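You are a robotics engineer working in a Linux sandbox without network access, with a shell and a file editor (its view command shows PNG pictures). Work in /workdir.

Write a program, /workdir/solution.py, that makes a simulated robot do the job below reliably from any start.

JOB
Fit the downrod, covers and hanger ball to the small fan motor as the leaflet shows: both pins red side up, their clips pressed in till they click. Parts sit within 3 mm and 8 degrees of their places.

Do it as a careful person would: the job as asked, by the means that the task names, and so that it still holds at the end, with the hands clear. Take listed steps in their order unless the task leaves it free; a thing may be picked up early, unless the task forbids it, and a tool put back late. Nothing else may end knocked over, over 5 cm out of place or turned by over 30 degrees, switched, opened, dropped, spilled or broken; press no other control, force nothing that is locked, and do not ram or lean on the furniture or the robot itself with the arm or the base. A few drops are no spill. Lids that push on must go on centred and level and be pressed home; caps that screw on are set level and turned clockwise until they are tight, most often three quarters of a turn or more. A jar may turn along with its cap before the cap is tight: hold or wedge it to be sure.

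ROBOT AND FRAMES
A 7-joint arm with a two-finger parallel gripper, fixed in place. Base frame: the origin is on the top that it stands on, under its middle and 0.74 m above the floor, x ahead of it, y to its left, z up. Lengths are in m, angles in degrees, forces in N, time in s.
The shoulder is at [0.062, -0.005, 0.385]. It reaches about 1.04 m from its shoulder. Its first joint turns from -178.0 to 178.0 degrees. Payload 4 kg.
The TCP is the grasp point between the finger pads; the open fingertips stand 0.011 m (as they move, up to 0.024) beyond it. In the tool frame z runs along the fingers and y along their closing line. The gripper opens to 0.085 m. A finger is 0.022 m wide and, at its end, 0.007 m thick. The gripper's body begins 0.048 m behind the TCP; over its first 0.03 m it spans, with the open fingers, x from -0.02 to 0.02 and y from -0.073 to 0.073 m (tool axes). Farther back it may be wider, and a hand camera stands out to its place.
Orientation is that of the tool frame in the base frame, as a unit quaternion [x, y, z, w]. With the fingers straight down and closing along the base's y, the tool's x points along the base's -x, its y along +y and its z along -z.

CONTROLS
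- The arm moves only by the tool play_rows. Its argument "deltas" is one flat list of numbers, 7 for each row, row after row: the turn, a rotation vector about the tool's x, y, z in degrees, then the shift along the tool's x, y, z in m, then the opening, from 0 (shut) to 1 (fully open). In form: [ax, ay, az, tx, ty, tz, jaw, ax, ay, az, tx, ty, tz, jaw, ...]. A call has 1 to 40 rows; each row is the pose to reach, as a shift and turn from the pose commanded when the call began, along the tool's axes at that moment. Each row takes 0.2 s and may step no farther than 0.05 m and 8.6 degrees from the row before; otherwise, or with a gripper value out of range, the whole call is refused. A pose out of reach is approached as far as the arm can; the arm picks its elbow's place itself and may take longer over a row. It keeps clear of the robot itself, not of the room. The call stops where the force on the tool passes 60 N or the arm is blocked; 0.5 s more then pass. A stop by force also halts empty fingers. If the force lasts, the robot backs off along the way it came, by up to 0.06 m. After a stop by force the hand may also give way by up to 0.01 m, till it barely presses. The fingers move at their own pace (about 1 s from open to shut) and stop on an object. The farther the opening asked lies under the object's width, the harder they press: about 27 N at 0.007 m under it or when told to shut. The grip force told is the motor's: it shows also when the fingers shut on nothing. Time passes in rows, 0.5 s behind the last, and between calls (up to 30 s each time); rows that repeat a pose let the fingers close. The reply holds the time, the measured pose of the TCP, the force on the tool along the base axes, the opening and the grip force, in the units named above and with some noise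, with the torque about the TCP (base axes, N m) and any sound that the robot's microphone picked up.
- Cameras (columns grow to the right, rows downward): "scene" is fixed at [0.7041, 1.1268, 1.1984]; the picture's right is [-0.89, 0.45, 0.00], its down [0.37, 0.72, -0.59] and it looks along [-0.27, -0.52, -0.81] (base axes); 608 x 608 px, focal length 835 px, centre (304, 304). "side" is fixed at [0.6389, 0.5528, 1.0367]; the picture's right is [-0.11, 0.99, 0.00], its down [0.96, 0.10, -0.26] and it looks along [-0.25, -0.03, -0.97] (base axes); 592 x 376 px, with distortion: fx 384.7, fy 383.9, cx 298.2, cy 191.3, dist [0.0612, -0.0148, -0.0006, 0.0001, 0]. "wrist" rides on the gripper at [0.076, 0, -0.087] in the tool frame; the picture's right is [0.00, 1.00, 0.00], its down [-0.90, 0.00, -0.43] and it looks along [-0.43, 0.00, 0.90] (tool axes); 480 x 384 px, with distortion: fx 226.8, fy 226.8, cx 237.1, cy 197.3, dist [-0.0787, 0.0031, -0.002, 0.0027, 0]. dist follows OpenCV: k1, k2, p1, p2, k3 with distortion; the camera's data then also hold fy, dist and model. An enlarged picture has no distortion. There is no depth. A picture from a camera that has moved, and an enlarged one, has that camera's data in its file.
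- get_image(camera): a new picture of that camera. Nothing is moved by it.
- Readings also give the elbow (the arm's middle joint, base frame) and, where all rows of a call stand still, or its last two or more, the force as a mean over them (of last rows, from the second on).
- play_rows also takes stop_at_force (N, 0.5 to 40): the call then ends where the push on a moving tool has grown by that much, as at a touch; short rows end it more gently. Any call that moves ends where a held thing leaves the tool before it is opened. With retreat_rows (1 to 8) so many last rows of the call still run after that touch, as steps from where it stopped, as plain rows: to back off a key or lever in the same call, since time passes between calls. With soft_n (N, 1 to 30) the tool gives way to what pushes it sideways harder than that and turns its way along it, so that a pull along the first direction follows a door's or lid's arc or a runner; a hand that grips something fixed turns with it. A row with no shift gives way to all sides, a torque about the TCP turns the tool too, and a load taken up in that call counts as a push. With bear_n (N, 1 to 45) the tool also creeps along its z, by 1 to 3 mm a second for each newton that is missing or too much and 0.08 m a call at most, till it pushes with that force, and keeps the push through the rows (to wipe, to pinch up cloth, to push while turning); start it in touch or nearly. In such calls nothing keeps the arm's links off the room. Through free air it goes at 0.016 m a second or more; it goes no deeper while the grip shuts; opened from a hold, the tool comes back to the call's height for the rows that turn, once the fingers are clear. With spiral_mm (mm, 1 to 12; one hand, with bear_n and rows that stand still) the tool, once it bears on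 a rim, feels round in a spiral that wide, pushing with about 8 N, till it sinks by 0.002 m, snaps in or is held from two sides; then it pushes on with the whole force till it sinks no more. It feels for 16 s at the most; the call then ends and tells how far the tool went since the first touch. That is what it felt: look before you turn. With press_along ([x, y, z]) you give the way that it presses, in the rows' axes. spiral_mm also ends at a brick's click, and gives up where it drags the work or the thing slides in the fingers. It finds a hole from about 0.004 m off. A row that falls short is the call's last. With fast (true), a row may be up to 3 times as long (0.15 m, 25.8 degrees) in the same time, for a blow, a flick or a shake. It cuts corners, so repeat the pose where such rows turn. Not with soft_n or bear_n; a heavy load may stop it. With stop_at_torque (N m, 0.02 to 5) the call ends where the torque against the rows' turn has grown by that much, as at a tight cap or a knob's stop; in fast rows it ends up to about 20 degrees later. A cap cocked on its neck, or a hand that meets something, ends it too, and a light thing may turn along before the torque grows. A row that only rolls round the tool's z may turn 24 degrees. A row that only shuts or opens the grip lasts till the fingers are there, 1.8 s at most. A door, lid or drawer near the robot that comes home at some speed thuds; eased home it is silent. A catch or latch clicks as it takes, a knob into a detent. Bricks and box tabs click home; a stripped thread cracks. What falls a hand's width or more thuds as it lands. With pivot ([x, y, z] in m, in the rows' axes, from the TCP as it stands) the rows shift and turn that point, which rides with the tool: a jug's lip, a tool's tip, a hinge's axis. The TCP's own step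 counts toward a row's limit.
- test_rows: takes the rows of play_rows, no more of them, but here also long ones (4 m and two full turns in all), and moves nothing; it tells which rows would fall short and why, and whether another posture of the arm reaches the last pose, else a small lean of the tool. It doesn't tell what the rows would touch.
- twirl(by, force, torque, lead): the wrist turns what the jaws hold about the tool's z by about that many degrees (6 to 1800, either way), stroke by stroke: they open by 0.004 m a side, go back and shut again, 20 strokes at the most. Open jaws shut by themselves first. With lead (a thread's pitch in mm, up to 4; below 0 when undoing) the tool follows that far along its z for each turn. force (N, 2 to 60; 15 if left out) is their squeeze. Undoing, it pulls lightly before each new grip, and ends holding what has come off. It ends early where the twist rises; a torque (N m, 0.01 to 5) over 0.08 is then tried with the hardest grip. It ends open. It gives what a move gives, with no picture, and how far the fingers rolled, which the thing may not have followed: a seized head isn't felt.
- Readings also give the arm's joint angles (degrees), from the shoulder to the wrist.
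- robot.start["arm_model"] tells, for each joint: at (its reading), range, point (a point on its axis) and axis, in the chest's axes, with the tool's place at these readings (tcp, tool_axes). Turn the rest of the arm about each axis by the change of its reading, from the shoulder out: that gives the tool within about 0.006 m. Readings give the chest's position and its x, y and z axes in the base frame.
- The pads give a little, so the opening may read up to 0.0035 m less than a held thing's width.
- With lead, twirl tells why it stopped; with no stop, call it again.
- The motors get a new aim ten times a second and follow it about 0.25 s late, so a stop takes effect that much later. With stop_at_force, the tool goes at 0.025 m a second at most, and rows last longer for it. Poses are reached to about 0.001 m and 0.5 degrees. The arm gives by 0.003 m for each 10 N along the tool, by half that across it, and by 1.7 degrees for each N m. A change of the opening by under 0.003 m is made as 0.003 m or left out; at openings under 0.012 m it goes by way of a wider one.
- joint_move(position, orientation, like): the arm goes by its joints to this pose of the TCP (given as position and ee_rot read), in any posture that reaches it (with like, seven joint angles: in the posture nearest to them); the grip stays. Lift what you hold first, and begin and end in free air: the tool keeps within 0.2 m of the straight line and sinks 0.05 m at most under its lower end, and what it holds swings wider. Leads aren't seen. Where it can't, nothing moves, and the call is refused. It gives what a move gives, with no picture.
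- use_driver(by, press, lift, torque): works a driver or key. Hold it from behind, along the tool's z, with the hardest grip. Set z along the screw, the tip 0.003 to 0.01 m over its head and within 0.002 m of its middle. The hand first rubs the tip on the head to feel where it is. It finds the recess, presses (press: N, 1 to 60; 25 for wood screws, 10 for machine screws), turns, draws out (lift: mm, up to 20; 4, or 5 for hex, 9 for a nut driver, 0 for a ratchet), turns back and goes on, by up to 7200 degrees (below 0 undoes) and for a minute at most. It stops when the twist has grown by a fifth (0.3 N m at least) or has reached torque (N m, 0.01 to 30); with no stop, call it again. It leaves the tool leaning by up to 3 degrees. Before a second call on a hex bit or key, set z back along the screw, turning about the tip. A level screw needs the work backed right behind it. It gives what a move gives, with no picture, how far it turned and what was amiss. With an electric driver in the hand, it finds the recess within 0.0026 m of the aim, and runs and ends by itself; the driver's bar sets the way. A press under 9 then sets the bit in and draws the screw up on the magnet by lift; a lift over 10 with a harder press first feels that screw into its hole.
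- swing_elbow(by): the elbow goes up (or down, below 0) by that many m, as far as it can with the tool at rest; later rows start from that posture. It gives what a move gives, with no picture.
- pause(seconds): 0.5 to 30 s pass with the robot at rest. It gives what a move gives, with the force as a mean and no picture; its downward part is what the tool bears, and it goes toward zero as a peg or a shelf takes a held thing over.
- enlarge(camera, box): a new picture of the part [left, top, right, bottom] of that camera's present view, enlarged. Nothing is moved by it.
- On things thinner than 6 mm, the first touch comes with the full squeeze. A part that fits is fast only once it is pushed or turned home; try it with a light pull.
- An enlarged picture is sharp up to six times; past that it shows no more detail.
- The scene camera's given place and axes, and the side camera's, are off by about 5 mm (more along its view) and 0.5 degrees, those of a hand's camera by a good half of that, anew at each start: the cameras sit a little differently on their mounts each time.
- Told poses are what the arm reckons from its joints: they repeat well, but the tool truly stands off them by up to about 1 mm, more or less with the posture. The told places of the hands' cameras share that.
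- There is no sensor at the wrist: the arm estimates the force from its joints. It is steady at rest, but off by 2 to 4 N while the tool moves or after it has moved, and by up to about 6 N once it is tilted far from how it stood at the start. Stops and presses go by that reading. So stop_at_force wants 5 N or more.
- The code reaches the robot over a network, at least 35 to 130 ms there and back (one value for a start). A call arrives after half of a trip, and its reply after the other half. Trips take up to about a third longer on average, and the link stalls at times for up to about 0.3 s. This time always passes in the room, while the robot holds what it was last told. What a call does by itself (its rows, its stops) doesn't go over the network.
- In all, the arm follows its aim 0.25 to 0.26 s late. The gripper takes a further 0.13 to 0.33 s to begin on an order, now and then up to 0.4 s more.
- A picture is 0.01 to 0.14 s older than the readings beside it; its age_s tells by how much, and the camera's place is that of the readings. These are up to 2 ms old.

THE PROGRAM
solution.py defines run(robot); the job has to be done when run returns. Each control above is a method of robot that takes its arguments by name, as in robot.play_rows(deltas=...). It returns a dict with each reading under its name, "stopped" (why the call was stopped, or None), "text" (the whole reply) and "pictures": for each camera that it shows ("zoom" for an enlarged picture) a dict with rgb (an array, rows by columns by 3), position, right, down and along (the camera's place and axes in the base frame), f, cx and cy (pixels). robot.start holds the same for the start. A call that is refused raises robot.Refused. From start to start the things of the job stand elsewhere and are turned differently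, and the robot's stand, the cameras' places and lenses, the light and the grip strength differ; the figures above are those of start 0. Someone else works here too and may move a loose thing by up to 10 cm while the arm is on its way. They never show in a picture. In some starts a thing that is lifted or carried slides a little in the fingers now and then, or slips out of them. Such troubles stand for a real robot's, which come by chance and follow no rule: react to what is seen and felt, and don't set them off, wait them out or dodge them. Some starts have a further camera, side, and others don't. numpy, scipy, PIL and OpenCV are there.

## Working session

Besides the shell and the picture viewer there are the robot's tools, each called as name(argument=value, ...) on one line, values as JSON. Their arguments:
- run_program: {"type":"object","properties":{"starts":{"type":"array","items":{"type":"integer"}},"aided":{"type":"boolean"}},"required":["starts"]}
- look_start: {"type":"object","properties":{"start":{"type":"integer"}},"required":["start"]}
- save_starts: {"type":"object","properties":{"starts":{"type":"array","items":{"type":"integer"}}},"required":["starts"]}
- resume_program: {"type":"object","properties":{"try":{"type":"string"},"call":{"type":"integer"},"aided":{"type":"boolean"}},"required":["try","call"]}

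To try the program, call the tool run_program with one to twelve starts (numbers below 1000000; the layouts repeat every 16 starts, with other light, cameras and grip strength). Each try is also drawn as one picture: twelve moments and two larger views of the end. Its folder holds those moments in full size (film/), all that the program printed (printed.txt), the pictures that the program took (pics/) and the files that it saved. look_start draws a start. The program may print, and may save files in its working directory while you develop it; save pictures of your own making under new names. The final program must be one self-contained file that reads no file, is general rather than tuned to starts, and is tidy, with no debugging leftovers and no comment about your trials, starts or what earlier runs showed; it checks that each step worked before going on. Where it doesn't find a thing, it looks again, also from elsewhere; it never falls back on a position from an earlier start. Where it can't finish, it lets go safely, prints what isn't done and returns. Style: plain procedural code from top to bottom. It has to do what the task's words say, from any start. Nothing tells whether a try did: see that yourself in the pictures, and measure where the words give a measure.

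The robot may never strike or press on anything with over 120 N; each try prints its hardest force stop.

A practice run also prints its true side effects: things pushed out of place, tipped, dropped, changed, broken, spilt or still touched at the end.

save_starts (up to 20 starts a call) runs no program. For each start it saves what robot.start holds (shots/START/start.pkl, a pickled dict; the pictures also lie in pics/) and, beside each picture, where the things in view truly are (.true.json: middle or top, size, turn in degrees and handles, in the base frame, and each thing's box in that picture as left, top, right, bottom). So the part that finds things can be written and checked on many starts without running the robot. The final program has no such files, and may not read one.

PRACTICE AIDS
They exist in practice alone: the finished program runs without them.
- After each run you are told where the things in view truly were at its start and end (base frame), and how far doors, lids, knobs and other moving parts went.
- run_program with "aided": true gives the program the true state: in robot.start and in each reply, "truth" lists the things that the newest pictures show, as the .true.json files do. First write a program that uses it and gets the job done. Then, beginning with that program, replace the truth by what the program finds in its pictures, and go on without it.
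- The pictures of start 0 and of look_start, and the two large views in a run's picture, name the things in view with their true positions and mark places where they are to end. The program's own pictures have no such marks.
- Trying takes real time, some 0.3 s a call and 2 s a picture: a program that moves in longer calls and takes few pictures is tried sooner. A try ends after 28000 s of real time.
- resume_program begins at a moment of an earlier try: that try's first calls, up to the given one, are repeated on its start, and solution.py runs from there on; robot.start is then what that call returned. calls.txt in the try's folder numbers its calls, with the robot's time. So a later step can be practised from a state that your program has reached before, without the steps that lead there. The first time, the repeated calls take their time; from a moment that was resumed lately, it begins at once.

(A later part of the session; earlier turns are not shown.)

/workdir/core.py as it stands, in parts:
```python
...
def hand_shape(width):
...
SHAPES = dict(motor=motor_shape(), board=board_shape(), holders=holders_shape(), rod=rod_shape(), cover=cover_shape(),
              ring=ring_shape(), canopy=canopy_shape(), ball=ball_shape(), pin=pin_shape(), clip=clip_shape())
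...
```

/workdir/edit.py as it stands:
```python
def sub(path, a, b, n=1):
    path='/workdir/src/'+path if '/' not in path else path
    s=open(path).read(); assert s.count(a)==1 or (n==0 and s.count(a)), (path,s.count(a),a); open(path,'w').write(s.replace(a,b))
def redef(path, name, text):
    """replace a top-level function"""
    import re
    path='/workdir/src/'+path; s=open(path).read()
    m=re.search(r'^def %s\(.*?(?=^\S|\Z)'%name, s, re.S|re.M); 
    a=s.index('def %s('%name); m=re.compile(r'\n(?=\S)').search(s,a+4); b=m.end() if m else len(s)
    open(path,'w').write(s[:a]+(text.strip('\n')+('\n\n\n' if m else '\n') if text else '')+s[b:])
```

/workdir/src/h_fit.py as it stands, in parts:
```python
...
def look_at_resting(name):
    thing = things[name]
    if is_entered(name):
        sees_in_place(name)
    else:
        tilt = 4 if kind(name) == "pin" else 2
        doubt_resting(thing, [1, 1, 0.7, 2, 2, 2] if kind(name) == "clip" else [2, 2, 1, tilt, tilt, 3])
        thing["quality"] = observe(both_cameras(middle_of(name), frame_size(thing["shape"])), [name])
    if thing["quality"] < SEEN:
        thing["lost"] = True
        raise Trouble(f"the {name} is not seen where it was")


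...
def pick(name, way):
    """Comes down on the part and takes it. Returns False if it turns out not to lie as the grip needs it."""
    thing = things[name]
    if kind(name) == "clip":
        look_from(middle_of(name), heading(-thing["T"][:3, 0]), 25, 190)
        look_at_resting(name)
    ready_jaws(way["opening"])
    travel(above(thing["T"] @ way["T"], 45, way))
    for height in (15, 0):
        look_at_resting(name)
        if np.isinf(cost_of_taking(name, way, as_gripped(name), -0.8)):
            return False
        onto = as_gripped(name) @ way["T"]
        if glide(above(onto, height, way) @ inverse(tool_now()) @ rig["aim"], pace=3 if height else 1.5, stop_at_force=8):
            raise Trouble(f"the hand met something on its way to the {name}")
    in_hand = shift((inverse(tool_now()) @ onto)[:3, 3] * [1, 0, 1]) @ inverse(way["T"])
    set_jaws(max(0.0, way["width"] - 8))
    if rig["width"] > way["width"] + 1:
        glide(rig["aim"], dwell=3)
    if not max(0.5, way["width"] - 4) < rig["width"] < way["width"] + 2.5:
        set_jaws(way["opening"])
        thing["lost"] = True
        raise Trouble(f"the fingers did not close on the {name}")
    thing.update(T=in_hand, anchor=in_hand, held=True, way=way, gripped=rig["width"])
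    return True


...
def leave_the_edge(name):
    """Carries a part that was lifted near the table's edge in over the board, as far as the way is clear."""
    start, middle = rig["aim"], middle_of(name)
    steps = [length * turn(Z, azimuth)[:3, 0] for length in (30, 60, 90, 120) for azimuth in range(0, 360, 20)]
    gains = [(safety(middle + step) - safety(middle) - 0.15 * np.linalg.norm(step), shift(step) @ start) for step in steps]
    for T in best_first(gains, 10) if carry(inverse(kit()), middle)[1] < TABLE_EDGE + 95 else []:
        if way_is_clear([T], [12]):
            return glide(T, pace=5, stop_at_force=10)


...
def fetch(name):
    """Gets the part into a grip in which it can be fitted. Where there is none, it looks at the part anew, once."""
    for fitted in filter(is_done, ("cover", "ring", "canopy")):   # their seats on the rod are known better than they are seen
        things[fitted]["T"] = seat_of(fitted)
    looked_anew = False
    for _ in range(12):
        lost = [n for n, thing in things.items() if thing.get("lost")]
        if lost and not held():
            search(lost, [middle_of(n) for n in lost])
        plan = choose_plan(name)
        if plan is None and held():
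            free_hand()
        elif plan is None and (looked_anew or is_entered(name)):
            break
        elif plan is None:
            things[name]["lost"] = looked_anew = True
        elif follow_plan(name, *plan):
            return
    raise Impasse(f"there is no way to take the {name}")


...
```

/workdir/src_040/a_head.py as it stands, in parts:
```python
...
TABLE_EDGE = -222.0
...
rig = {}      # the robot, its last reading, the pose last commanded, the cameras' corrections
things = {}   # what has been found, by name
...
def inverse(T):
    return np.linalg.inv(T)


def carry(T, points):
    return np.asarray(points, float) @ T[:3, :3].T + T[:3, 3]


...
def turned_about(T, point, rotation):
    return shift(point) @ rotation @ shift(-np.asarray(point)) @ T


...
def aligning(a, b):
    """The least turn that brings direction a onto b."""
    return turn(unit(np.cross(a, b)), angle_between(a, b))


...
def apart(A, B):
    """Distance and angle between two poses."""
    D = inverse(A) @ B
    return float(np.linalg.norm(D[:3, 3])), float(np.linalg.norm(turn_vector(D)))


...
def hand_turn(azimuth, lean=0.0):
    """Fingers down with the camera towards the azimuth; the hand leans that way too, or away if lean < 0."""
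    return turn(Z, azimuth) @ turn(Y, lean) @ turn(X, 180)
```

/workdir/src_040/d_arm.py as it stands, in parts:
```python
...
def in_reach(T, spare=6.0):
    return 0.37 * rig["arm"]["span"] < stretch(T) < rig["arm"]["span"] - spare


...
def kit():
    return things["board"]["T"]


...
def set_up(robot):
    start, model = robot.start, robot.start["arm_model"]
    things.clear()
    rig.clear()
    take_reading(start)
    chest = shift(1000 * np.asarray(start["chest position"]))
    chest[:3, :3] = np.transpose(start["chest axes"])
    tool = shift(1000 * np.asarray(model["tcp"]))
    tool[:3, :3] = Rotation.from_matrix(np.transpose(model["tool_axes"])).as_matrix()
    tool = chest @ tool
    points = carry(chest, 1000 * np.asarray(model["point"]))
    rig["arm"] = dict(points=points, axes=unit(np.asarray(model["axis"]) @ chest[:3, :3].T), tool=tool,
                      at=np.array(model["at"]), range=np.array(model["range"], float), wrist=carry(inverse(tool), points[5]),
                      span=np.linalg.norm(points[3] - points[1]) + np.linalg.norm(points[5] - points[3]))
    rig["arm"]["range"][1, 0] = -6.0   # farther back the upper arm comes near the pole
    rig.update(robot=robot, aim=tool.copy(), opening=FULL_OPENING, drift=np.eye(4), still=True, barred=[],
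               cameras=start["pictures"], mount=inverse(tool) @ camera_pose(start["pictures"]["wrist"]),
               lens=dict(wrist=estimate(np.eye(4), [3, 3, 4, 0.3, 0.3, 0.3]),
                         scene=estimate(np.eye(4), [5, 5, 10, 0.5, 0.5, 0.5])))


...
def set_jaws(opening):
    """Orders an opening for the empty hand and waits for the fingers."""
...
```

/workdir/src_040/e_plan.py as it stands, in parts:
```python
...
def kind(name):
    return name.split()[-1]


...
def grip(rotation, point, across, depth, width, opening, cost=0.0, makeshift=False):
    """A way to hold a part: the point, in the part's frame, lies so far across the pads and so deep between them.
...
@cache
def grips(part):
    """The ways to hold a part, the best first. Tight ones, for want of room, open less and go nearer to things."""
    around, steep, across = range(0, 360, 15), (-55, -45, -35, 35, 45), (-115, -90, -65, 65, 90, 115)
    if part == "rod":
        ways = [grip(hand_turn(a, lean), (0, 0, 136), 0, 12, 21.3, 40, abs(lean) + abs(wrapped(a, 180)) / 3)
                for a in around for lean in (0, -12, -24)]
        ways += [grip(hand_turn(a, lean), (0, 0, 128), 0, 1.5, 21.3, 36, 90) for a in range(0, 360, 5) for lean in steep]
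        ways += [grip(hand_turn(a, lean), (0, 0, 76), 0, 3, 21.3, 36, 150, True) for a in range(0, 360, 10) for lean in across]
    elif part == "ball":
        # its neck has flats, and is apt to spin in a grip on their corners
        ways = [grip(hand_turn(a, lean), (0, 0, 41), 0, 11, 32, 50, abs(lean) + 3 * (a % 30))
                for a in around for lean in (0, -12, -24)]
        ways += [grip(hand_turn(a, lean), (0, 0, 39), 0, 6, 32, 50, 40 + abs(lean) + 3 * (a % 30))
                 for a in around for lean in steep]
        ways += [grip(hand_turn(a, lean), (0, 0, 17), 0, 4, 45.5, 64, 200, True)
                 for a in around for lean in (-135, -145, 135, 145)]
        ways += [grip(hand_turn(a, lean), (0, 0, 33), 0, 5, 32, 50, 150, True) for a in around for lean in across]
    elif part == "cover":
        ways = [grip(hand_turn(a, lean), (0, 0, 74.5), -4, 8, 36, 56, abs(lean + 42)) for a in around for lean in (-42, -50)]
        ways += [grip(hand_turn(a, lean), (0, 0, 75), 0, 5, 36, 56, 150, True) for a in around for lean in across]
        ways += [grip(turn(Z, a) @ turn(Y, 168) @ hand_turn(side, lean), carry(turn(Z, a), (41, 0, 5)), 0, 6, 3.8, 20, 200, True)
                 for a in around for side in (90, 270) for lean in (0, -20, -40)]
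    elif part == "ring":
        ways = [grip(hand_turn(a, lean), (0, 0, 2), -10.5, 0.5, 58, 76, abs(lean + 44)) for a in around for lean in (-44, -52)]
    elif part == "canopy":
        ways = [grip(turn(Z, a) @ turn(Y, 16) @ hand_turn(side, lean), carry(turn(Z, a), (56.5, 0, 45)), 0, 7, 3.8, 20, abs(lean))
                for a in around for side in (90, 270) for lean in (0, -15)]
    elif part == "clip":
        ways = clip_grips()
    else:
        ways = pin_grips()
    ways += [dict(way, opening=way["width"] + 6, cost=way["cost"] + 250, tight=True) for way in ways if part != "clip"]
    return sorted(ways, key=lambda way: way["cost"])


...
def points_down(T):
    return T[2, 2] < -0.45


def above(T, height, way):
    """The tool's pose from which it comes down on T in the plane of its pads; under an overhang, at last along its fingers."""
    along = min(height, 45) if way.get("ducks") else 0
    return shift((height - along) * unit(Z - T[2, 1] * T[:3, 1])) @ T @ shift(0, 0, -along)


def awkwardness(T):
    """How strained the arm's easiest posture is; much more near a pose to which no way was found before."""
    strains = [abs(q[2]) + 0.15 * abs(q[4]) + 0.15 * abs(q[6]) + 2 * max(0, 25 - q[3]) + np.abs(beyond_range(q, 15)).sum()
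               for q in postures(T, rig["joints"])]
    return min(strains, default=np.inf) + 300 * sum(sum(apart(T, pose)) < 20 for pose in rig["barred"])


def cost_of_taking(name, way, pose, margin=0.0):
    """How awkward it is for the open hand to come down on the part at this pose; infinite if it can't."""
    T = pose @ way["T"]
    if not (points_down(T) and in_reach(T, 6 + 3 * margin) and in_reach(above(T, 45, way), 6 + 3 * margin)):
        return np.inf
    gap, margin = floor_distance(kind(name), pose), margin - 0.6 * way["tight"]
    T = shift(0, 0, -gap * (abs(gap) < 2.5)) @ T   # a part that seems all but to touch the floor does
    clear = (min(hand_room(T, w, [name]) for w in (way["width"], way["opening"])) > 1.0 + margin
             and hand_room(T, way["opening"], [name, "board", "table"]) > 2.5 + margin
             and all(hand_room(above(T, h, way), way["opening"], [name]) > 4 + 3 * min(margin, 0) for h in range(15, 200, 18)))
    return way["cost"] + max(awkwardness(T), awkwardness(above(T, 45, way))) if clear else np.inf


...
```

```bash
cd /workdir; cat > e1.py <<'E'
from edit import *
f='e_plan.py'
sub(f,'''grip(hand_turn(a, lean), (0, 0, 33), 0, 5, 32, 50, 150, True)''','''grip(hand_turn(a, lean), (0, 0, 41), 0, 5, 32, 50, 150, True)''')
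sub(f,'''    ways += [dict(way, opening=way["width"] + 6,''','''    ways = [way for way in ways if not way["makeshift"] or not fouls(part, way)]
    ways += [dict(way, opening=way["width"] + 6,''')
sub(f,'''@cache
def grips(part):''','''def fouls(part, way):
    """Whether the hand would meet the part elsewhere before the pads close on it."""
    return SHAPES[part]["distance"](carry(way["T"], hand_shape(way["width"] + 2)["skin"])).min() < -1.7


@cache
def grips(part):''')
sub(f,'''    return min(strains, default=np.inf) + 300 * sum(sum(apart(T, pose)) < 20 for pose in rig["barred"])
''','''    return min(strains, default=np.inf) + 300 * count_near(T, rig["barred"])
''')
sub(f,'''def awkwardness(T):''','''def count_near(T, poses):
    return sum(sum(apart(T, pose)) < 20 for pose in poses)


def awkwardness(T):''')
sub(f,'''    """How awkward it is for the open hand to come down on the part at this pose; infinite if it can't."""
    T = pose @ way["T"]
    if not (points_down(T) and in_reach(T, 6 + 3 * margin) and in_reach(above(T, 45, way), 6 + 3 * margin)):
        return np.inf
''','''    """How awkward it is for the open hand to come down on the part at this pose; infinite if it can't, or missed it so twice."""
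    T = pose @ way["T"]
    if not (points_down(T) and in_reach(T, 6 + 3 * margin) and in_reach(above(T, 45, way), 6 + 3 * margin)):
        return np.inf
    if count_near(T, rig["missed"]) > 1:
        return np.inf
''')
redef(f,'safety','''
def inside_board(point):
    """How far a point is within the board's edges."""
    return float(np.min(BOARD_HALF - np.abs(carry(inverse(kit()), point)[:2] - SHAPES["board"]["bound"][0][:2])))


def safety(point):
    """How far a point is from where a dropped part would do harm or bounce off: an edge, the motor's rim or a waiting clip."""
    clips = [np.linalg.norm((thing["T"][:3, 3] - point)[:2]) for name, thing in things.items()
             if kind(name) == "clip" and not thing["held"]]
    from_motor = np.linalg.norm((kit()[:3, 3] - point)[:2])
    return min(inside_board(point) + 32, from_motor - 75, 1.5 * min(clips, default=np.inf) + 20, 115)
''')
sub('d_arm.py','barred=[],','barred=[], missed=[],')
f='h_fit.py'
sub(f,'''        set_jaws(way["opening"])
        thing["lost"] = True
''','''        set_jaws(way["opening"])
        thing["lost"] = True
        rig["missed"].append(onto)
''')
sub(f,'''            things[name]["lost"] = looked_anew = True
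''','''            things[name]["lost"] = looked_anew = True
            rig["missed"].clear()
''')
sub(f,'''that was lifted near the table's edge in over the board''','''that was lifted near the board's edge in over it''')
sub(f,'''if carry(inverse(kit()), middle)[1] < TABLE_EDGE + 95 else []:''','''if inside_board(middle) < 60 else []:''')
sub(f,'''        tilt = 4 if kind(name) == "pin" else 2
''','''        tilt = 4 if kind(name) == "pin" else 2
        if kind(name) == "pin" and thing["T"][2, 0] < -0.99:   # on its head it can only stand plumb
            thing["T"], tilt = turned_about(thing["T"], thing["T"][:3, 3], aligning(-thing["T"][:3, 0], Z)), 0.2
''')
E
python3 e1.py; grep -n "TABLE_EDGE\|360, 160\|BOARD_\(TOP\)\? *=" src/*.py | cut -c1-160; sed -n '/def board_shape/,/^def /p' src/b_shapes*.py; sed -n 14,34p src/a_head.py; cat t/stress.py
```

```text
src/a_head.py:19:BOARD_TOP = 9.0
src/a_head.py:20:TABLE_EDGE = -222.0
src/g_find.py:181:    edge = np.abs(carry(inverse(kit()), middle)[:2] - SHAPES["board"]["bound"][0][:2]) - [360, 160]
def board_shape():
    lines = np.vstack([rectangle(-360, 360, -190, 130, z, 7) for z in (0, BOARD_TOP)])
    return block_shape([(-360, 360, -190, 130, -20, BOARD_TOP)], lines, pitch=50)


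def holders_shape():
from scipy.linalg import block_diag
from scipy.spatial.transform import Rotation

X, Y, Z = np.eye(3)
FULL_OPENING = 85.0
BOARD_TOP = 9.0
TABLE_EDGE = -222.0
ROD_HOLDER = (175, 65)
CLIP_BLOCKS = ((-145, -112), (-205, -112))
ROD_LENGTH = 152.0
LOWER_HOLE = 107.0     # height of the coupling's cross hole
BALL_HOLE = 32.0       # height of the ball's cross hole over its foot
SLEEVE = 16.0          # outer radius of the coupling and of the ball's neck
PIN_LENGTH = 43.2      # from the head to the tip
PIN_HOLE = 36.55       # from the head to the hole for the clip
WIRE = 1.4
CLIP_PIVOT = np.array([0, 0, 9.8])     # the point of a clip's straight leg that ends on the pin's axis
CLIP_TOP = np.array([0, 3.6, 41.2])    # the top of its loop
CLIP_FOOT = np.array([0, 3.2, 0])      # the middle between its legs' ends
OVER_LOOSE_PARTS = 105.0

import os, json
_start = int(os.getcwd().split('start')[-1]); _todo = json.load(open('/workdir/stress.json')).get(str(_start), {})
log('STRESS', _todo)
def true_clips():
    seen = set()
    for cam in ('wrist', 'scene'):
        for t in rig['robot'].get_image(camera=cam).get('truth', []):
            c = carry(inverse(kit()), 1000 * np.array(t['centre']))
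            if any(k in t['name'] for k in ('clip', 'pin')) and np.hypot(*c[:2]) < 60 and tuple(c) not in seen:
                seen.add(tuple(c)); log('TRUE', t['name'], c, 'yaw %.1f' % wrapped(t['yaw'] - heading(kit()[:3, 0])), 'tilt', t.get('tilt'))
_press_down = press_down
def press_down(name, line, down, length):
    if held() and _todo.pop('weak ' + name, None): log('INJECT weak'); length = misfit(name)[0] - 2.5
    return _press_down(name, line, down, length)
for _n_ in _todo.get('skip', []): SEATS.pop(_n_)
_let_go = let_go
def let_go(name):
    hurt = False
    if 'clicked' in things[name] and 'yaw ' + name in _todo:
        log('INJECT yaw'); hurt = True
        glide(turned_about(rig['aim'], pose_of(name)[:3, 3], turn(Z, _todo.pop('yaw ' + name))), pace=1, stop_at_force=6)
    if is_entered(name) and 'roll ' + name in _todo:
        log('INJECT roll'); hurt = True
        push(name, 4, 10); roll_by(name, _todo.pop('roll ' + name)); push(name, 0.5, 6)
    _let_go(name)
    if hurt: things[name]['T'] = seat_of(name)
    if kind(name) in ('pin', 'clip') and is_entered(name): true_clips()
_travel = travel
def travel(goal):
    name = held()
    if name and 'drop ' + name in _todo:
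        up = _todo.pop('drop ' + name); log('INJECT drop')
        glide(raised(rig['aim'], up))
        rig['robot'].play_rows(deltas=[0, 0, 0, 0, 0, 0, min(1, (rig['width'] + 14) / 85)])
        glide(rig['aim'], dwell=4)
    return _travel(goal)
_wrap('press_from_above', lambda *a: true_clips())
_run = run
def run(robot):
    try: _run(Traced(robot))
    except Exception:
        log(traceback.format_exc()); print(traceback.format_exc()[-400:])
    log('END real', int(time.time() - _t0))
```

```bash
cd /workdir && ls && grep -n "BOARD_HALF\|TABLE_EDGE\|360, 160" src/*.py && grep -n '"board"' src/*.py && cat build.sh && cat edit.py
```

```text
__pycache__
build.sh
core.py
dev.py
e1.py
edit.py
lg.py
lib0.py
m1.txt
m2.txt
mont.py
ov.py
pics
resume.txt
runs
shots
sl.sh
solution.py
src
src_015
src_016
src_017
src_019
src_025
src_026
src_027
src_029
src_030
src_031
src_032
src_033
src_036
src_037
src_038
src_039
src_040
src_v1
src_v2
start0
stress.json
sv.py
t
tab.py
v
src/a_head.py:20:TABLE_EDGE = -222.0
src/e_plan.py:218:    return float(np.min(BOARD_HALF - np.abs(carry(inverse(kit()), point)[:2] - SHAPES["board"]["bound"][0][:2])))
src/g_find.py:181:    edge = np.abs(carry(inverse(kit()), middle)[:2] - SHAPES["board"]["bound"][0][:2]) - [360, 160]
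src/d_arm.py:61:    return things["board"]["T"]
src/e_plan.py:142:    return float(min(SHAPES["board"]["distance"](points).min(), points[:, 2].min()))
src/e_plan.py:180:             and hand_room(T, way["opening"], [name, "board", "table"]) > 2.5 + margin
src/e_plan.py:206:    return clearance(column, [name, "board", "table", "holders"]) > 2
src/e_plan.py:218:    return float(np.min(BOARD_HALF - np.abs(carry(inverse(kit()), point)[:2] - SHAPES["board"]["bound"][0][:2])))
src/e_plan.py:234:        room = clearance(spot[None] + [0, 0, 12], [name, "board", "table"])
src/f_kit.py:19:        outside = SHAPES["board"]["distance"](carry(turn(Z, -yaw), np.dstack([u, v, np.full(u.shape, BOARD_TOP)])))
src/f_kit.py:28:    for name in ("motor", "board", "holders"):
src/f_kit.py:48:        board = doubt(things["board"], [30, 30, 0.3, 0.03, 0.03, 4])
src/f_kit.py:85:    pairs = [(snapshot("scene"), things["board"])]
src/g_find.py:181:    edge = np.abs(carry(inverse(kit()), middle)[:2] - SHAPES["board"]["bound"][0][:2]) - [360, 160]
src/g_find.py:183:    propped = fallen and kind(name) != "clip" and clearance(middle[None], [name, "board", "table"]) < 0.9 * radius
#!/bin/bash
# build.sh [test.py]: concatenates src into solution.py (with dev tracing and a test's run() if given); always refreshes core.py
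cd /workdir; cat src/*.py > core.py
if [ -n "$1" ]; then cat core.py t/trace.py $1 > solution.py; else cp core.py solution.py; fi
python3 -m py_compile solution.py
def sub(path, a, b, n=1):
    path='/workdir/src/'+path if '/' not in path else path
    s=open(path).read(); assert s.count(a)==1 or (n==0 and s.count(a)), (path,s.count(a),a); open(path,'w').write(s.replace(a,b))
def redef(path, name, text):
    """replace a top-level function"""
    import re
    path='/workdir/src/'+path; s=open(path).read()
    m=re.search(r'^def %s\(.*?(?=^\S|\Z)'%name, s, re.S|re.M); 
    a=s.index('def %s('%name); m=re.compile(r'\n(?=\S)').search(s,a+4); b=m.end() if m else len(s)
    open(path,'w').write(s[:a]+(text.strip('\n')+('\n\n\n' if m else '\n') if text else '')+s[b:])
```

```bash
cd /workdir && cat src/a_head.py && wc -l src/*.py
```

```text
"""Fits the downrod, pins, clips, covers and hanger ball to the fan motor.

Lengths are in mm, angles in degrees, poses are 4 x 4 matrices in the base frame.
The kit frame has its origin on the table under the motor's axis, x along the
coupling's cross hole towards the downrod's holder and y towards the leaflet.
Parts are measured by fitting their outlines to the edges in enlarged pictures.
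"""
from contextlib import suppress
from functools import cache
from itertools import islice, product

import cv2
import numpy as np
from scipy.linalg import block_diag
from scipy.spatial.transform import Rotation

X, Y, Z = np.eye(3)
FULL_OPENING = 85.0
BOARD_TOP = 9.0
TABLE_EDGE = -222.0
ROD_HOLDER = (175, 65)
CLIP_BLOCKS = ((-145, -112), (-205, -112))
ROD_LENGTH = 152.0
LOWER_HOLE = 107.0     # height of the coupling's cross hole
BALL_HOLE = 32.0       # height of the ball's cross hole over its foot
SLEEVE = 16.0          # outer radius of the coupling and of the ball's neck
PIN_LENGTH = 43.2      # from the head to the tip
PIN_HOLE = 36.55       # from the head to the hole for the clip
WIRE = 1.4
CLIP_PIVOT = np.array([0, 0, 9.8])     # the point of a clip's straight leg that ends on the pin's axis
CLIP_TOP = np.array([0, 3.6, 41.2])    # the top of its loop
CLIP_FOOT = np.array([0, 3.2, 0])      # the middle between its legs' ends
OVER_LOOSE_PARTS = 105.0

rig = {}      # the robot, its last reading, the pose last commanded, the cameras' corrections
things = {}   # what has been found, by name


class Trouble(Exception):
    """A step did not work."""


class Impasse(Trouble):
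    """Trying the step again would not help."""


# ---------------------------------------------------------------- poses

def unit(v):
    return v / np.maximum(np.linalg.norm(v, axis=-1, keepdims=True), 1e-9)


def shift(x, y=None, z=None):
    T = np.eye(4)
    T[:3, 3] = x if y is None else (x, y, z)
    return T


def turn(axis, degrees=1.0):
    T = np.eye(4)
    T[:3, :3] = cv2.Rodrigues(np.radians(degrees) * np.asarray(axis, float))[0]
    return T


def inverse(T):
    return np.linalg.inv(T)


def carry(T, points):
    return np.asarray(points, float) @ T[:3, :3].T + T[:3, 3]


def turn_vector(T):
    return Rotation.from_matrix(T[:3, :3]).as_rotvec(degrees=True)


def turned_about(T, point, rotation):
    return shift(point) @ rotation @ shift(-np.asarray(point)) @ T


def angle_between(a, b):
    return float(np.degrees(np.arccos(np.clip(unit(a) @ unit(b), -1, 1))))


def aligning(a, b):
    """The least turn that brings direction a onto b."""
    return turn(unit(np.cross(a, b)), angle_between(a, b))


def heading(v):
    return float(np.degrees(np.arctan2(v[1], v[0])))


def wrapped(degrees, period=360.0):
    return (degrees + period / 2) % period - period / 2


def apart(A, B):
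    """Distance and angle between two poses."""
    D = inverse(A) @ B
    return float(np.linalg.norm(D[:3, 3])), float(np.linalg.norm(turn_vector(D)))


def part_way(A, B, share):
    """The pose this share of the way from one to the other."""
    D = inverse(A) @ B
    return A @ shift(D[:3, 3] * share) @ turn(turn_vector(D), share)


def hand_turn(azimuth, lean=0.0):
    """Fingers down with the camera towards the azimuth; the hand leans that way too, or away if lean < 0."""
    return turn(Z, azimuth) @ turn(Y, lean) @ turn(X, 180)


   114 src/a_head.py
   140 src/b_shapes.py
    94 src/b_shapes2.py
   283 src/c_vision.py
   433 src/d_arm.py
   299 src/e_plan.py
    91 src/f_kit.py
   259 src/g_find.py
   986 src/h_fit.py
  2699 total
```

```bash
cd /workdir && grep -n "board" src/b_shapes*.py; cat src/e_plan.py
```

```text
src/b_shapes2.py:8:def board_shape():
src/b_shapes2.py:77:SHAPES = dict(motor=motor_shape(), board=board_shape(), holders=holders_shape(), rod=rod_shape(), cover=cover_shape(),
# ---------------------------------------------------------------- choosing grips

# How a part may rest on a level top, as turns about its y: first as it is needed, then ever farther from that.
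TILTS = dict(rod=(0, 90), pin=(-6.6, 90), clip=(0, 90, -90), cover=(0, 96.5), ring=(0,), canopy=(0, 51, 180), ball=(0, 103, 180))


def kind(name):
    return name.split()[-1]


def grounded(part, T):
    """The part turned as T turns it, with its middle over the origin and its lowest point level with that."""
    middle = carry(T, SHAPES[part]["bound"][0])
    return shift(-middle[0], -middle[1], -carry(T, SHAPES[part]["skin"])[:, 2].min()) @ T


def rests(part):
    return [grounded(part, turn(Y, tilt)) for tilt in TILTS[part]]


def grip(rotation, point, across, depth, width, opening, cost=0.0, makeshift=False):
    """A way to hold a part: the point, in the part's frame, lies so far across the pads and so deep between them.

    A makeshift grip only serves to bring the part to a better place."""
    pinch = np.array([across, 0, fingertip(width) - depth])
    return dict(T=shift(point) @ rotation @ shift(-pinch), pinch=pinch, width=width, opening=opening, cost=cost,
                makeshift=makeshift, tight=False)


def present_grip(name):
    """The grip in which the held part is seen to be."""
    return dict(things[name]["way"], T=inverse(things[name]["T"]), slack=1.0)


def head_grip(roll, side, lean, depth, skew=0, outward=0.0):
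    """By two sides of a pin's head, the pads ending flush with it or so much farther out."""
    flush = 11 - (5 - depth * np.sin(np.radians(lean))) / np.cos(np.radians(lean))
    return grip(turn(X, roll) @ hand_turn(90 - 90 * side + skew, side * lean), (5.5 + outward, 0, 0), -side * flush * (lean >= 0),
                depth, (14 if roll % 180 else 12) + abs(skew) / 11, 24 + abs(skew) / 8,
                abs(lean) / 4 - 4 * depth + 5 * abs(skew) + 10 * outward, skew != 0)


def pin_grips():
    """By two sides of the head; by the head's ends, over the shank; or by the shank."""
    ways = []
    for roll, side in product((0, 90, 180, 270), (1, -1)):
        for lean, depth, skew in product((-45, -35, -25, -12, 0, 10, 18, 25, 35, 50), (3, 1.5, 0, -1.5), (0, -25, 25)):
            ways.append(head_grip(roll, side, lean, depth, skew))
        for lean, across in product((0, 15, 25, 35, 45, 55, 65), (-9, -6, -1, 1, 6, 9)):
            ways.append(grip(turn(X, roll + (90 - lean if roll % 180 else lean)) @ hand_turn(90 * side), (5.5, 0, 0), across,
                             -4.3 if lean == 45 else -3.7, 11, 22, 20 + abs(lean - 40) / 2 + abs(across), True))
        for lean, low in product((-35, -45, -55), (-2.5, -1.5)):
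            ways.append(grip(turn(X, roll) @ hand_turn(90 - 90 * side, side * lean), carry(turn(X, roll), (-21, 0, low)),
                             -11 * side, 0, 6, 20, 60 + low))
    for roll, side, lean, along, depth in product(range(0, 360, 15), (1, -1), (-40, -20, 0, 20, 40), (-14, -22, -32), (3, 1.2)):
        ways.append(grip(turn(X, roll) @ hand_turn(90 - 90 * side, side * lean), (along, 0, 0), 8 * side * np.sign(lean),
                         depth, 6, 16, 130 + abs(lean) / 2 - along - 5 * depth, True))
    return ways


def rolling_grips():
    """By the outer end of the head of a pin in its hole, which leaves room to roll the hand with it.

    Such a pin can't pop out, so the pads need not be square to the head."""
    ways = []
    for aslant, lean, roll, side in product((0, 15, -15, 30, -30), (18, 25, 10, 35), (0, 90, 180, 270), (1, -1)):
        way = head_grip(roll, side, lean, 2.5, outward=3.5)
        ways.append(dict(way, T=turn(X, aslant) @ way["T"], width=way["width"] + abs(aslant) / 12, opening=21 + abs(aslant) / 10,
                         cost=way["cost"] + 3 * abs(aslant)))
    return ways


def clip_grips():
    """By the faces of the loop, with a corner of the pads, from the side to which it bulges."""
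    ways = []
    for side, lean, y, z in product((1, -1), (0, 12, 25, 32, 40), (-6, -2, 1, 2.5, 3.5, 4.5, 5.5), (27, 29, 31, 32.5, 34)):
        way = grip(hand_turn(90 * side, side * lean), (0, y, z), -11 * side, 0, WIRE, 13)
        across, _, along = carry(inverse(way["T"]), SHAPES["clip"]["lines"][:, :3]).T
        ways.append(dict(way, cost=40 - np.sum((np.abs(across) < 11) & (along < fingertip(WIRE)))))
    return ways


def loop_pinches():
    """Ways to come down round the outer part of a clip's loop, for which there is room even beside the rod."""
    return [grip(hand_turn(90 * side, side * lean), (0, y, 33), -11 * side, 0, 7, 7.5, 10 * y + lean / 3)
            for y, lean, side in product((4.5, 5.5, 6.5), (12, 25, 32, 40), (1, -1))]


def fingertip_presses(slant, gap):
    """Ways to set the fingertips, so far apart, on a clip's loop, whose top lies at this slant from the pin's axis."""
    top = CLIP_PIVOT + np.linalg.norm(CLIP_TOP - CLIP_PIVOT) * Z
    ways = [grip(hand_turn(90 + 90 * side, side * lean), top, -across * side, 0, gap, gap, 3 * lean + across + 6 * (side < 0))
            for lean, across, side in product((0, 4, 7, 10), (0, 4, 7), (1, -1))]
    return [dict(way, T=turned_about(way["T"], CLIP_PIVOT, turn(X, slant))) for way in ways]


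def fouls(part, way):
    """Whether the hand would meet the part elsewhere before the pads close on it."""
    return SHAPES[part]["distance"](carry(way["T"], hand_shape(way["width"] + 2)["skin"])).min() < -1.7


@cache
def grips(part):
    """The ways to hold a part, the best first. Tight ones, for want of room, open less and go nearer to things."""
    around, steep, across = range(0, 360, 15), (-55, -45, -35, 35, 45), (-115, -90, -65, 65, 90, 115)
    if part == "rod":
        ways = [grip(hand_turn(a, lean), (0, 0, 136), 0, 12, 21.3, 40, abs(lean) + abs(wrapped(a, 180)) / 3)
                for a in around for lean in (0, -12, -24)]
        ways += [grip(hand_turn(a, lean), (0, 0, 128), 0, 1.5, 21.3, 36, 90) for a in range(0, 360, 5) for lean in steep]
        ways += [grip(hand_turn(a, lean), (0, 0, 76), 0, 3, 21.3, 36, 150, True) for a in range(0, 360, 10) for lean in across]
    elif part == "ball":
        # its neck has flats, and is apt to spin in a grip on their corners
        ways = [grip(hand_turn(a, lean), (0, 0, 41), 0, 11, 32, 50, abs(lean) + 3 * (a % 30))
                for a in around for lean in (0, -12, -24)]
        ways += [grip(hand_turn(a, lean), (0, 0, 39), 0, 6, 32, 50, 40 + abs(lean) + 3 * (a % 30))
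                 for a in around for lean in steep]
        ways += [grip(hand_turn(a, lean), (0, 0, 17), 0, 4, 45.5, 64, 200, True)
                 for a in around for lean in (-135, -145, 135, 145)]
        ways += [grip(hand_turn(a, lean), (0, 0, 41), 0, 5, 32, 50, 150, True) for a in around for lean in across]
    elif part == "cover":
        ways = [grip(hand_turn(a, lean), (0, 0, 74.5), -4, 8, 36, 56, abs(lean + 42)) for a in around for lean in (-42, -50)]
        ways += [grip(hand_turn(a, lean), (0, 0, 75), 0, 5, 36, 56, 150, True) for a in around for lean in across]
        ways += [grip(turn(Z, a) @ turn(Y, 168) @ hand_turn(side, lean), carry(turn(Z, a), (41, 0, 5)), 0, 6, 3.8, 20, 200, True)
                 for a in around for side in (90, 270) for lean in (0, -20, -40)]
    elif part == "ring":
        ways = [grip(hand_turn(a, lean), (0, 0, 2), -10.5, 0.5, 58, 76, abs(lean + 44)) for a in around for lean in (-44, -52)]
    elif part == "canopy":
        ways = [grip(turn(Z, a) @ turn(Y, 16) @ hand_turn(side, lean), carry(turn(Z, a), (56.5, 0, 45)), 0, 7, 3.8, 20, abs(lean))
                for a in around for side in (90, 270) for lean in (0, -15)]
    elif part == "clip":
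        ways = clip_grips()
    else:
        ways = pin_grips()
    ways = [way for way in ways if not way["makeshift"] or not fouls(part, way)]
    ways += [dict(way, opening=way["width"] + 6, cost=way["cost"] + 250, tight=True) for way in ways if part != "clip"]
    return sorted(ways, key=lambda way: way["cost"])


def floor_distance(part, T):
    """How far a part at T is off the board and the table; below zero, how deep it is in them."""
    points = carry(inverse(kit()) @ T, SHAPES[part]["skin"])
    return float(min(SHAPES["board"]["distance"](points).min(), points[:, 2].min()))


def hand_room(T, width, without):
    return clearance(carry(T, hand_shape(width)["skin"]), without)


def points_down(T):
    return T[2, 2] < -0.45


def above(T, height, way):
    """The tool's pose from which it comes down on T in the plane of its pads; under an overhang, at last along its fingers."""
    along = min(height, 45) if way.get("ducks") else 0
    return shift((height - along) * unit(Z - T[2, 1] * T[:3, 1])) @ T @ shift(0, 0, -along)


def count_near(T, poses):
    return sum(sum(apart(T, pose)) < 20 for pose in poses)


def awkwardness(T):
    """How strained the arm's easiest posture is; much more near a pose to which no way was found before."""
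    strains = [abs(q[2]) + 0.15 * abs(q[4]) + 0.15 * abs(q[6]) + 2 * max(0, 25 - q[3]) + np.abs(beyond_range(q, 15)).sum()
               for q in postures(T, rig["joints"])]
    return min(strains, default=np.inf) + 300 * count_near(T, rig["barred"])


def cost_of_taking(name, way, pose, margin=0.0):
    """How awkward it is for the open hand to come down on the part at this pose; infinite if it can't, or missed it so twice."""
    T = pose @ way["T"]
    if not (points_down(T) and in_reach(T, 6 + 3 * margin) and in_reach(above(T, 45, way), 6 + 3 * margin)):
        return np.inf
    if count_near(T, rig["missed"]) > 1:
        return np.inf
    gap, margin = floor_distance(kind(name), pose), margin - 0.6 * way["tight"]
    T = shift(0, 0, -gap * (abs(gap) < 2.5)) @ T   # a part that seems all but to touch the floor does
    clear = (min(hand_room(T, w, [name]) for w in (way["width"], way["opening"])) > 1.0 + margin
             and hand_room(T, way["opening"], [name, "board", "table"]) > 2.5 + margin
             and all(hand_room(above(T, h, way), way["opening"], [name]) > 4 + 3 * min(margin, 0) for h in range(15, 200, 18)))
    return way["cost"] + max(awkwardness(T), awkwardness(above(T, 45, way))) if clear else np.inf


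def cheapest(options, cost, tries):
    """The first few options whose cost is finite, as pairs of cost and option, the cheapest first."""
    rated = ((c, option) for option in options if np.isfinite(c := cost(option)))
    return sorted(islice(rated, tries), key=lambda pair: pair[0])


def cost_of_fitting(name, way, goal, known):
    """How awkward it is to bring the part through the goal's poses with this grip; infinite if it can't be done."""
    tools, slack = [pose @ way["T"] for pose in goal["poses"]], way.get("slack", 0.0)
    key = tuple(np.round(tools[0].ravel(), 2))
    if key not in known:
        clear = not way["makeshift"] and all(points_down(T) and in_reach(T, 6 - 3 * slack) for T in tools)
        clear = clear and all(hand_room(T, way["width"], [name]) > 0.6 - slack for T in tools)
        clear = clear and hand_room(tools[0], way["width"] + 3.5, [name]) > -0.7 - slack
        known[key] = max(awkwardness(T) for T in tools) if clear else np.inf
    return goal["cost"] + known[key]


def is_vacant(name, T):
    """Whether nothing else is known to be where this part would be."""
    column = carry(T, SHAPES[kind(name)]["bound"][0]) + np.outer(range(-8, 9, 4), Z)
    return clearance(column, [name, "board", "table", "holders"]) > 2


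def holder_poses(name):
    """The poses that the part would have in the kit's holders for it, as far as these are empty."""
    poses = dict(rod=[shift(*ROD_HOLDER, BOARD_TOP) @ turn(Z, 25)],
                 clip=[shift(*block, 13.7) @ shift(-CLIP_FOOT) for block in CLIP_BLOCKS])
    return [kit() @ T for T in poses.get(kind(name), []) if is_vacant(name, kit() @ T)]


def inside_board(point):
    """How far a point is within the board's edges."""
    return float(np.min(BOARD_HALF - np.abs(carry(inverse(kit()), point)[:2] - SHAPES["board"]["bound"][0][:2])))


def safety(point):
    """How far a point is from where a dropped part would do harm or bounce off: an edge, the motor's rim or a waiting clip."""
    clips = [np.linalg.norm((thing["T"][:3, 3] - point)[:2]) for name, thing in things.items()
             if kind(name) == "clip" and not thing["held"]]
    from_motor = np.linalg.norm((kit()[:3, 3] - point)[:2])
    return min(inside_board(point) + 32, from_motor - 75, 1.5 * min(clips, default=np.inf) + 20, 115)


def free_spots(name):
    """Open places on the board, in easy reach, the roomiest first."""
    spots = []
    for x, y in product(range(-320, 321, 20), range(-140, 81, 20)):
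        spot = carry(kit(), [x, y, BOARD_TOP])
        room = clearance(spot[None] + [0, 0, 12], [name, "board", "table"])
        far = np.linalg.norm((spot - rig["arm"]["points"][0])[:2]) / rig["arm"]["span"]
        if room > things[name]["shape"]["bound"][1] + 8:
            way_there = np.linalg.norm(spot - pose_of(name)[:3, 3])
            spots.append((min(room, safety(spot) - 20) - 300 * max(0, abs(far - 0.72) - 0.1) - 0.05 * way_there, spot))
    apart_spots = []
    for _, spot in sorted(spots, key=lambda pair: -pair[0]):
        if all(np.linalg.norm(spot - other) > 55 for other in apart_spots):
            apart_spots.append(spot)
    return apart_spots


def places(name, rest):
    """For each spot, the poses in which the part may be laid down so. An upright rod or clip goes into its holder."""
    if kind(name) == "clip" and rest[2, 2] > 0.999:
        return [[T, turned_about(T, carry(T, CLIP_FOOT), turn(Z, 180))] for T in holder_poses(name)]
    spots = [T[:3, 3] for T in holder_poses(name) if rest[2, 2] > 0.999] + free_spots(name)[:8]
    return [[shift(spot) @ turn(Z, yaw) @ rest for yaw in range(0, 360, 20)] for spot in spots]


def clears_floor(part, rest, way):
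    T = rest @ way["T"]
    return points_down(T) and (part == "clip" or carry(T, hand_shape(way["opening"])["skin"])[:, 2].min() > 0.4)


def plan_taking(name, goals, relay=True, more_ways=()):
    """A grip and the goal that it leads to; or, failing that, a grip and a place to lay the part down first.

    A held part keeps its grip. Returns None if there is no plan."""
    part, pose, known = kind(name), pose_of(name), {}
    ways = sorted([*grips(part), *more_ways], key=lambda way: way["cost"])

    def best_goal(way):
        return min(((cost_of_fitting(name, way, goal, known), goal) for goal in goals), key=lambda pair: pair[0])

    def taking(at, rest, tries):
        """The grips that can take the part at a pose and then fit it or, given a rest, lay it down so."""
        in_hand = at is pose and things[name]["held"]

        def cost(way):
            if not points_down(at @ way["T"]) or rest is not None and not clears_floor(part, rest, way):
                return np.inf
            onward = best_goal(way)[0] if rest is None else 0.0
            return onward if in_hand or np.isinf(onward) else onward + cost_of_taking(name, way, at)
        return cheapest([present_grip(name)] if in_hand else ways, cost, tries)

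    for _, way in taking(pose, None, 24):
        return way, best_goal(way)[1], None
    if not relay or not any(np.isfinite(best_goal(way)[0]) for way in ways):
        return None
    upright, *fallen = rests(part)[:1 if part in ("rod", "clip") else 2]
    steps = [(upright, None), (grounded(part, pose), upright)]
    for rest, next_rest in steps + [step for T in fallen for step in ((T, upright), (grounded(part, pose), T))]:
        firsts = taking(pose, rest, 40)
        for poses in places(name, rest) if firsts else []:
            plans = []
            for place in poses:
                for cost, (first, way) in cheapest(firsts, lambda f: cost_of_taking(name, f[1], place, -0.8), 1):
                    cost += first + 0.4 * apart(pose, place)[1]
                    plans += [(cost + onward, way, place) for onward, _ in taking(place, next_rest, 1)]
            if plans:
                _, way, place = min(plans, key=lambda plan: plan[0])
                return way, None, place
    return None
```

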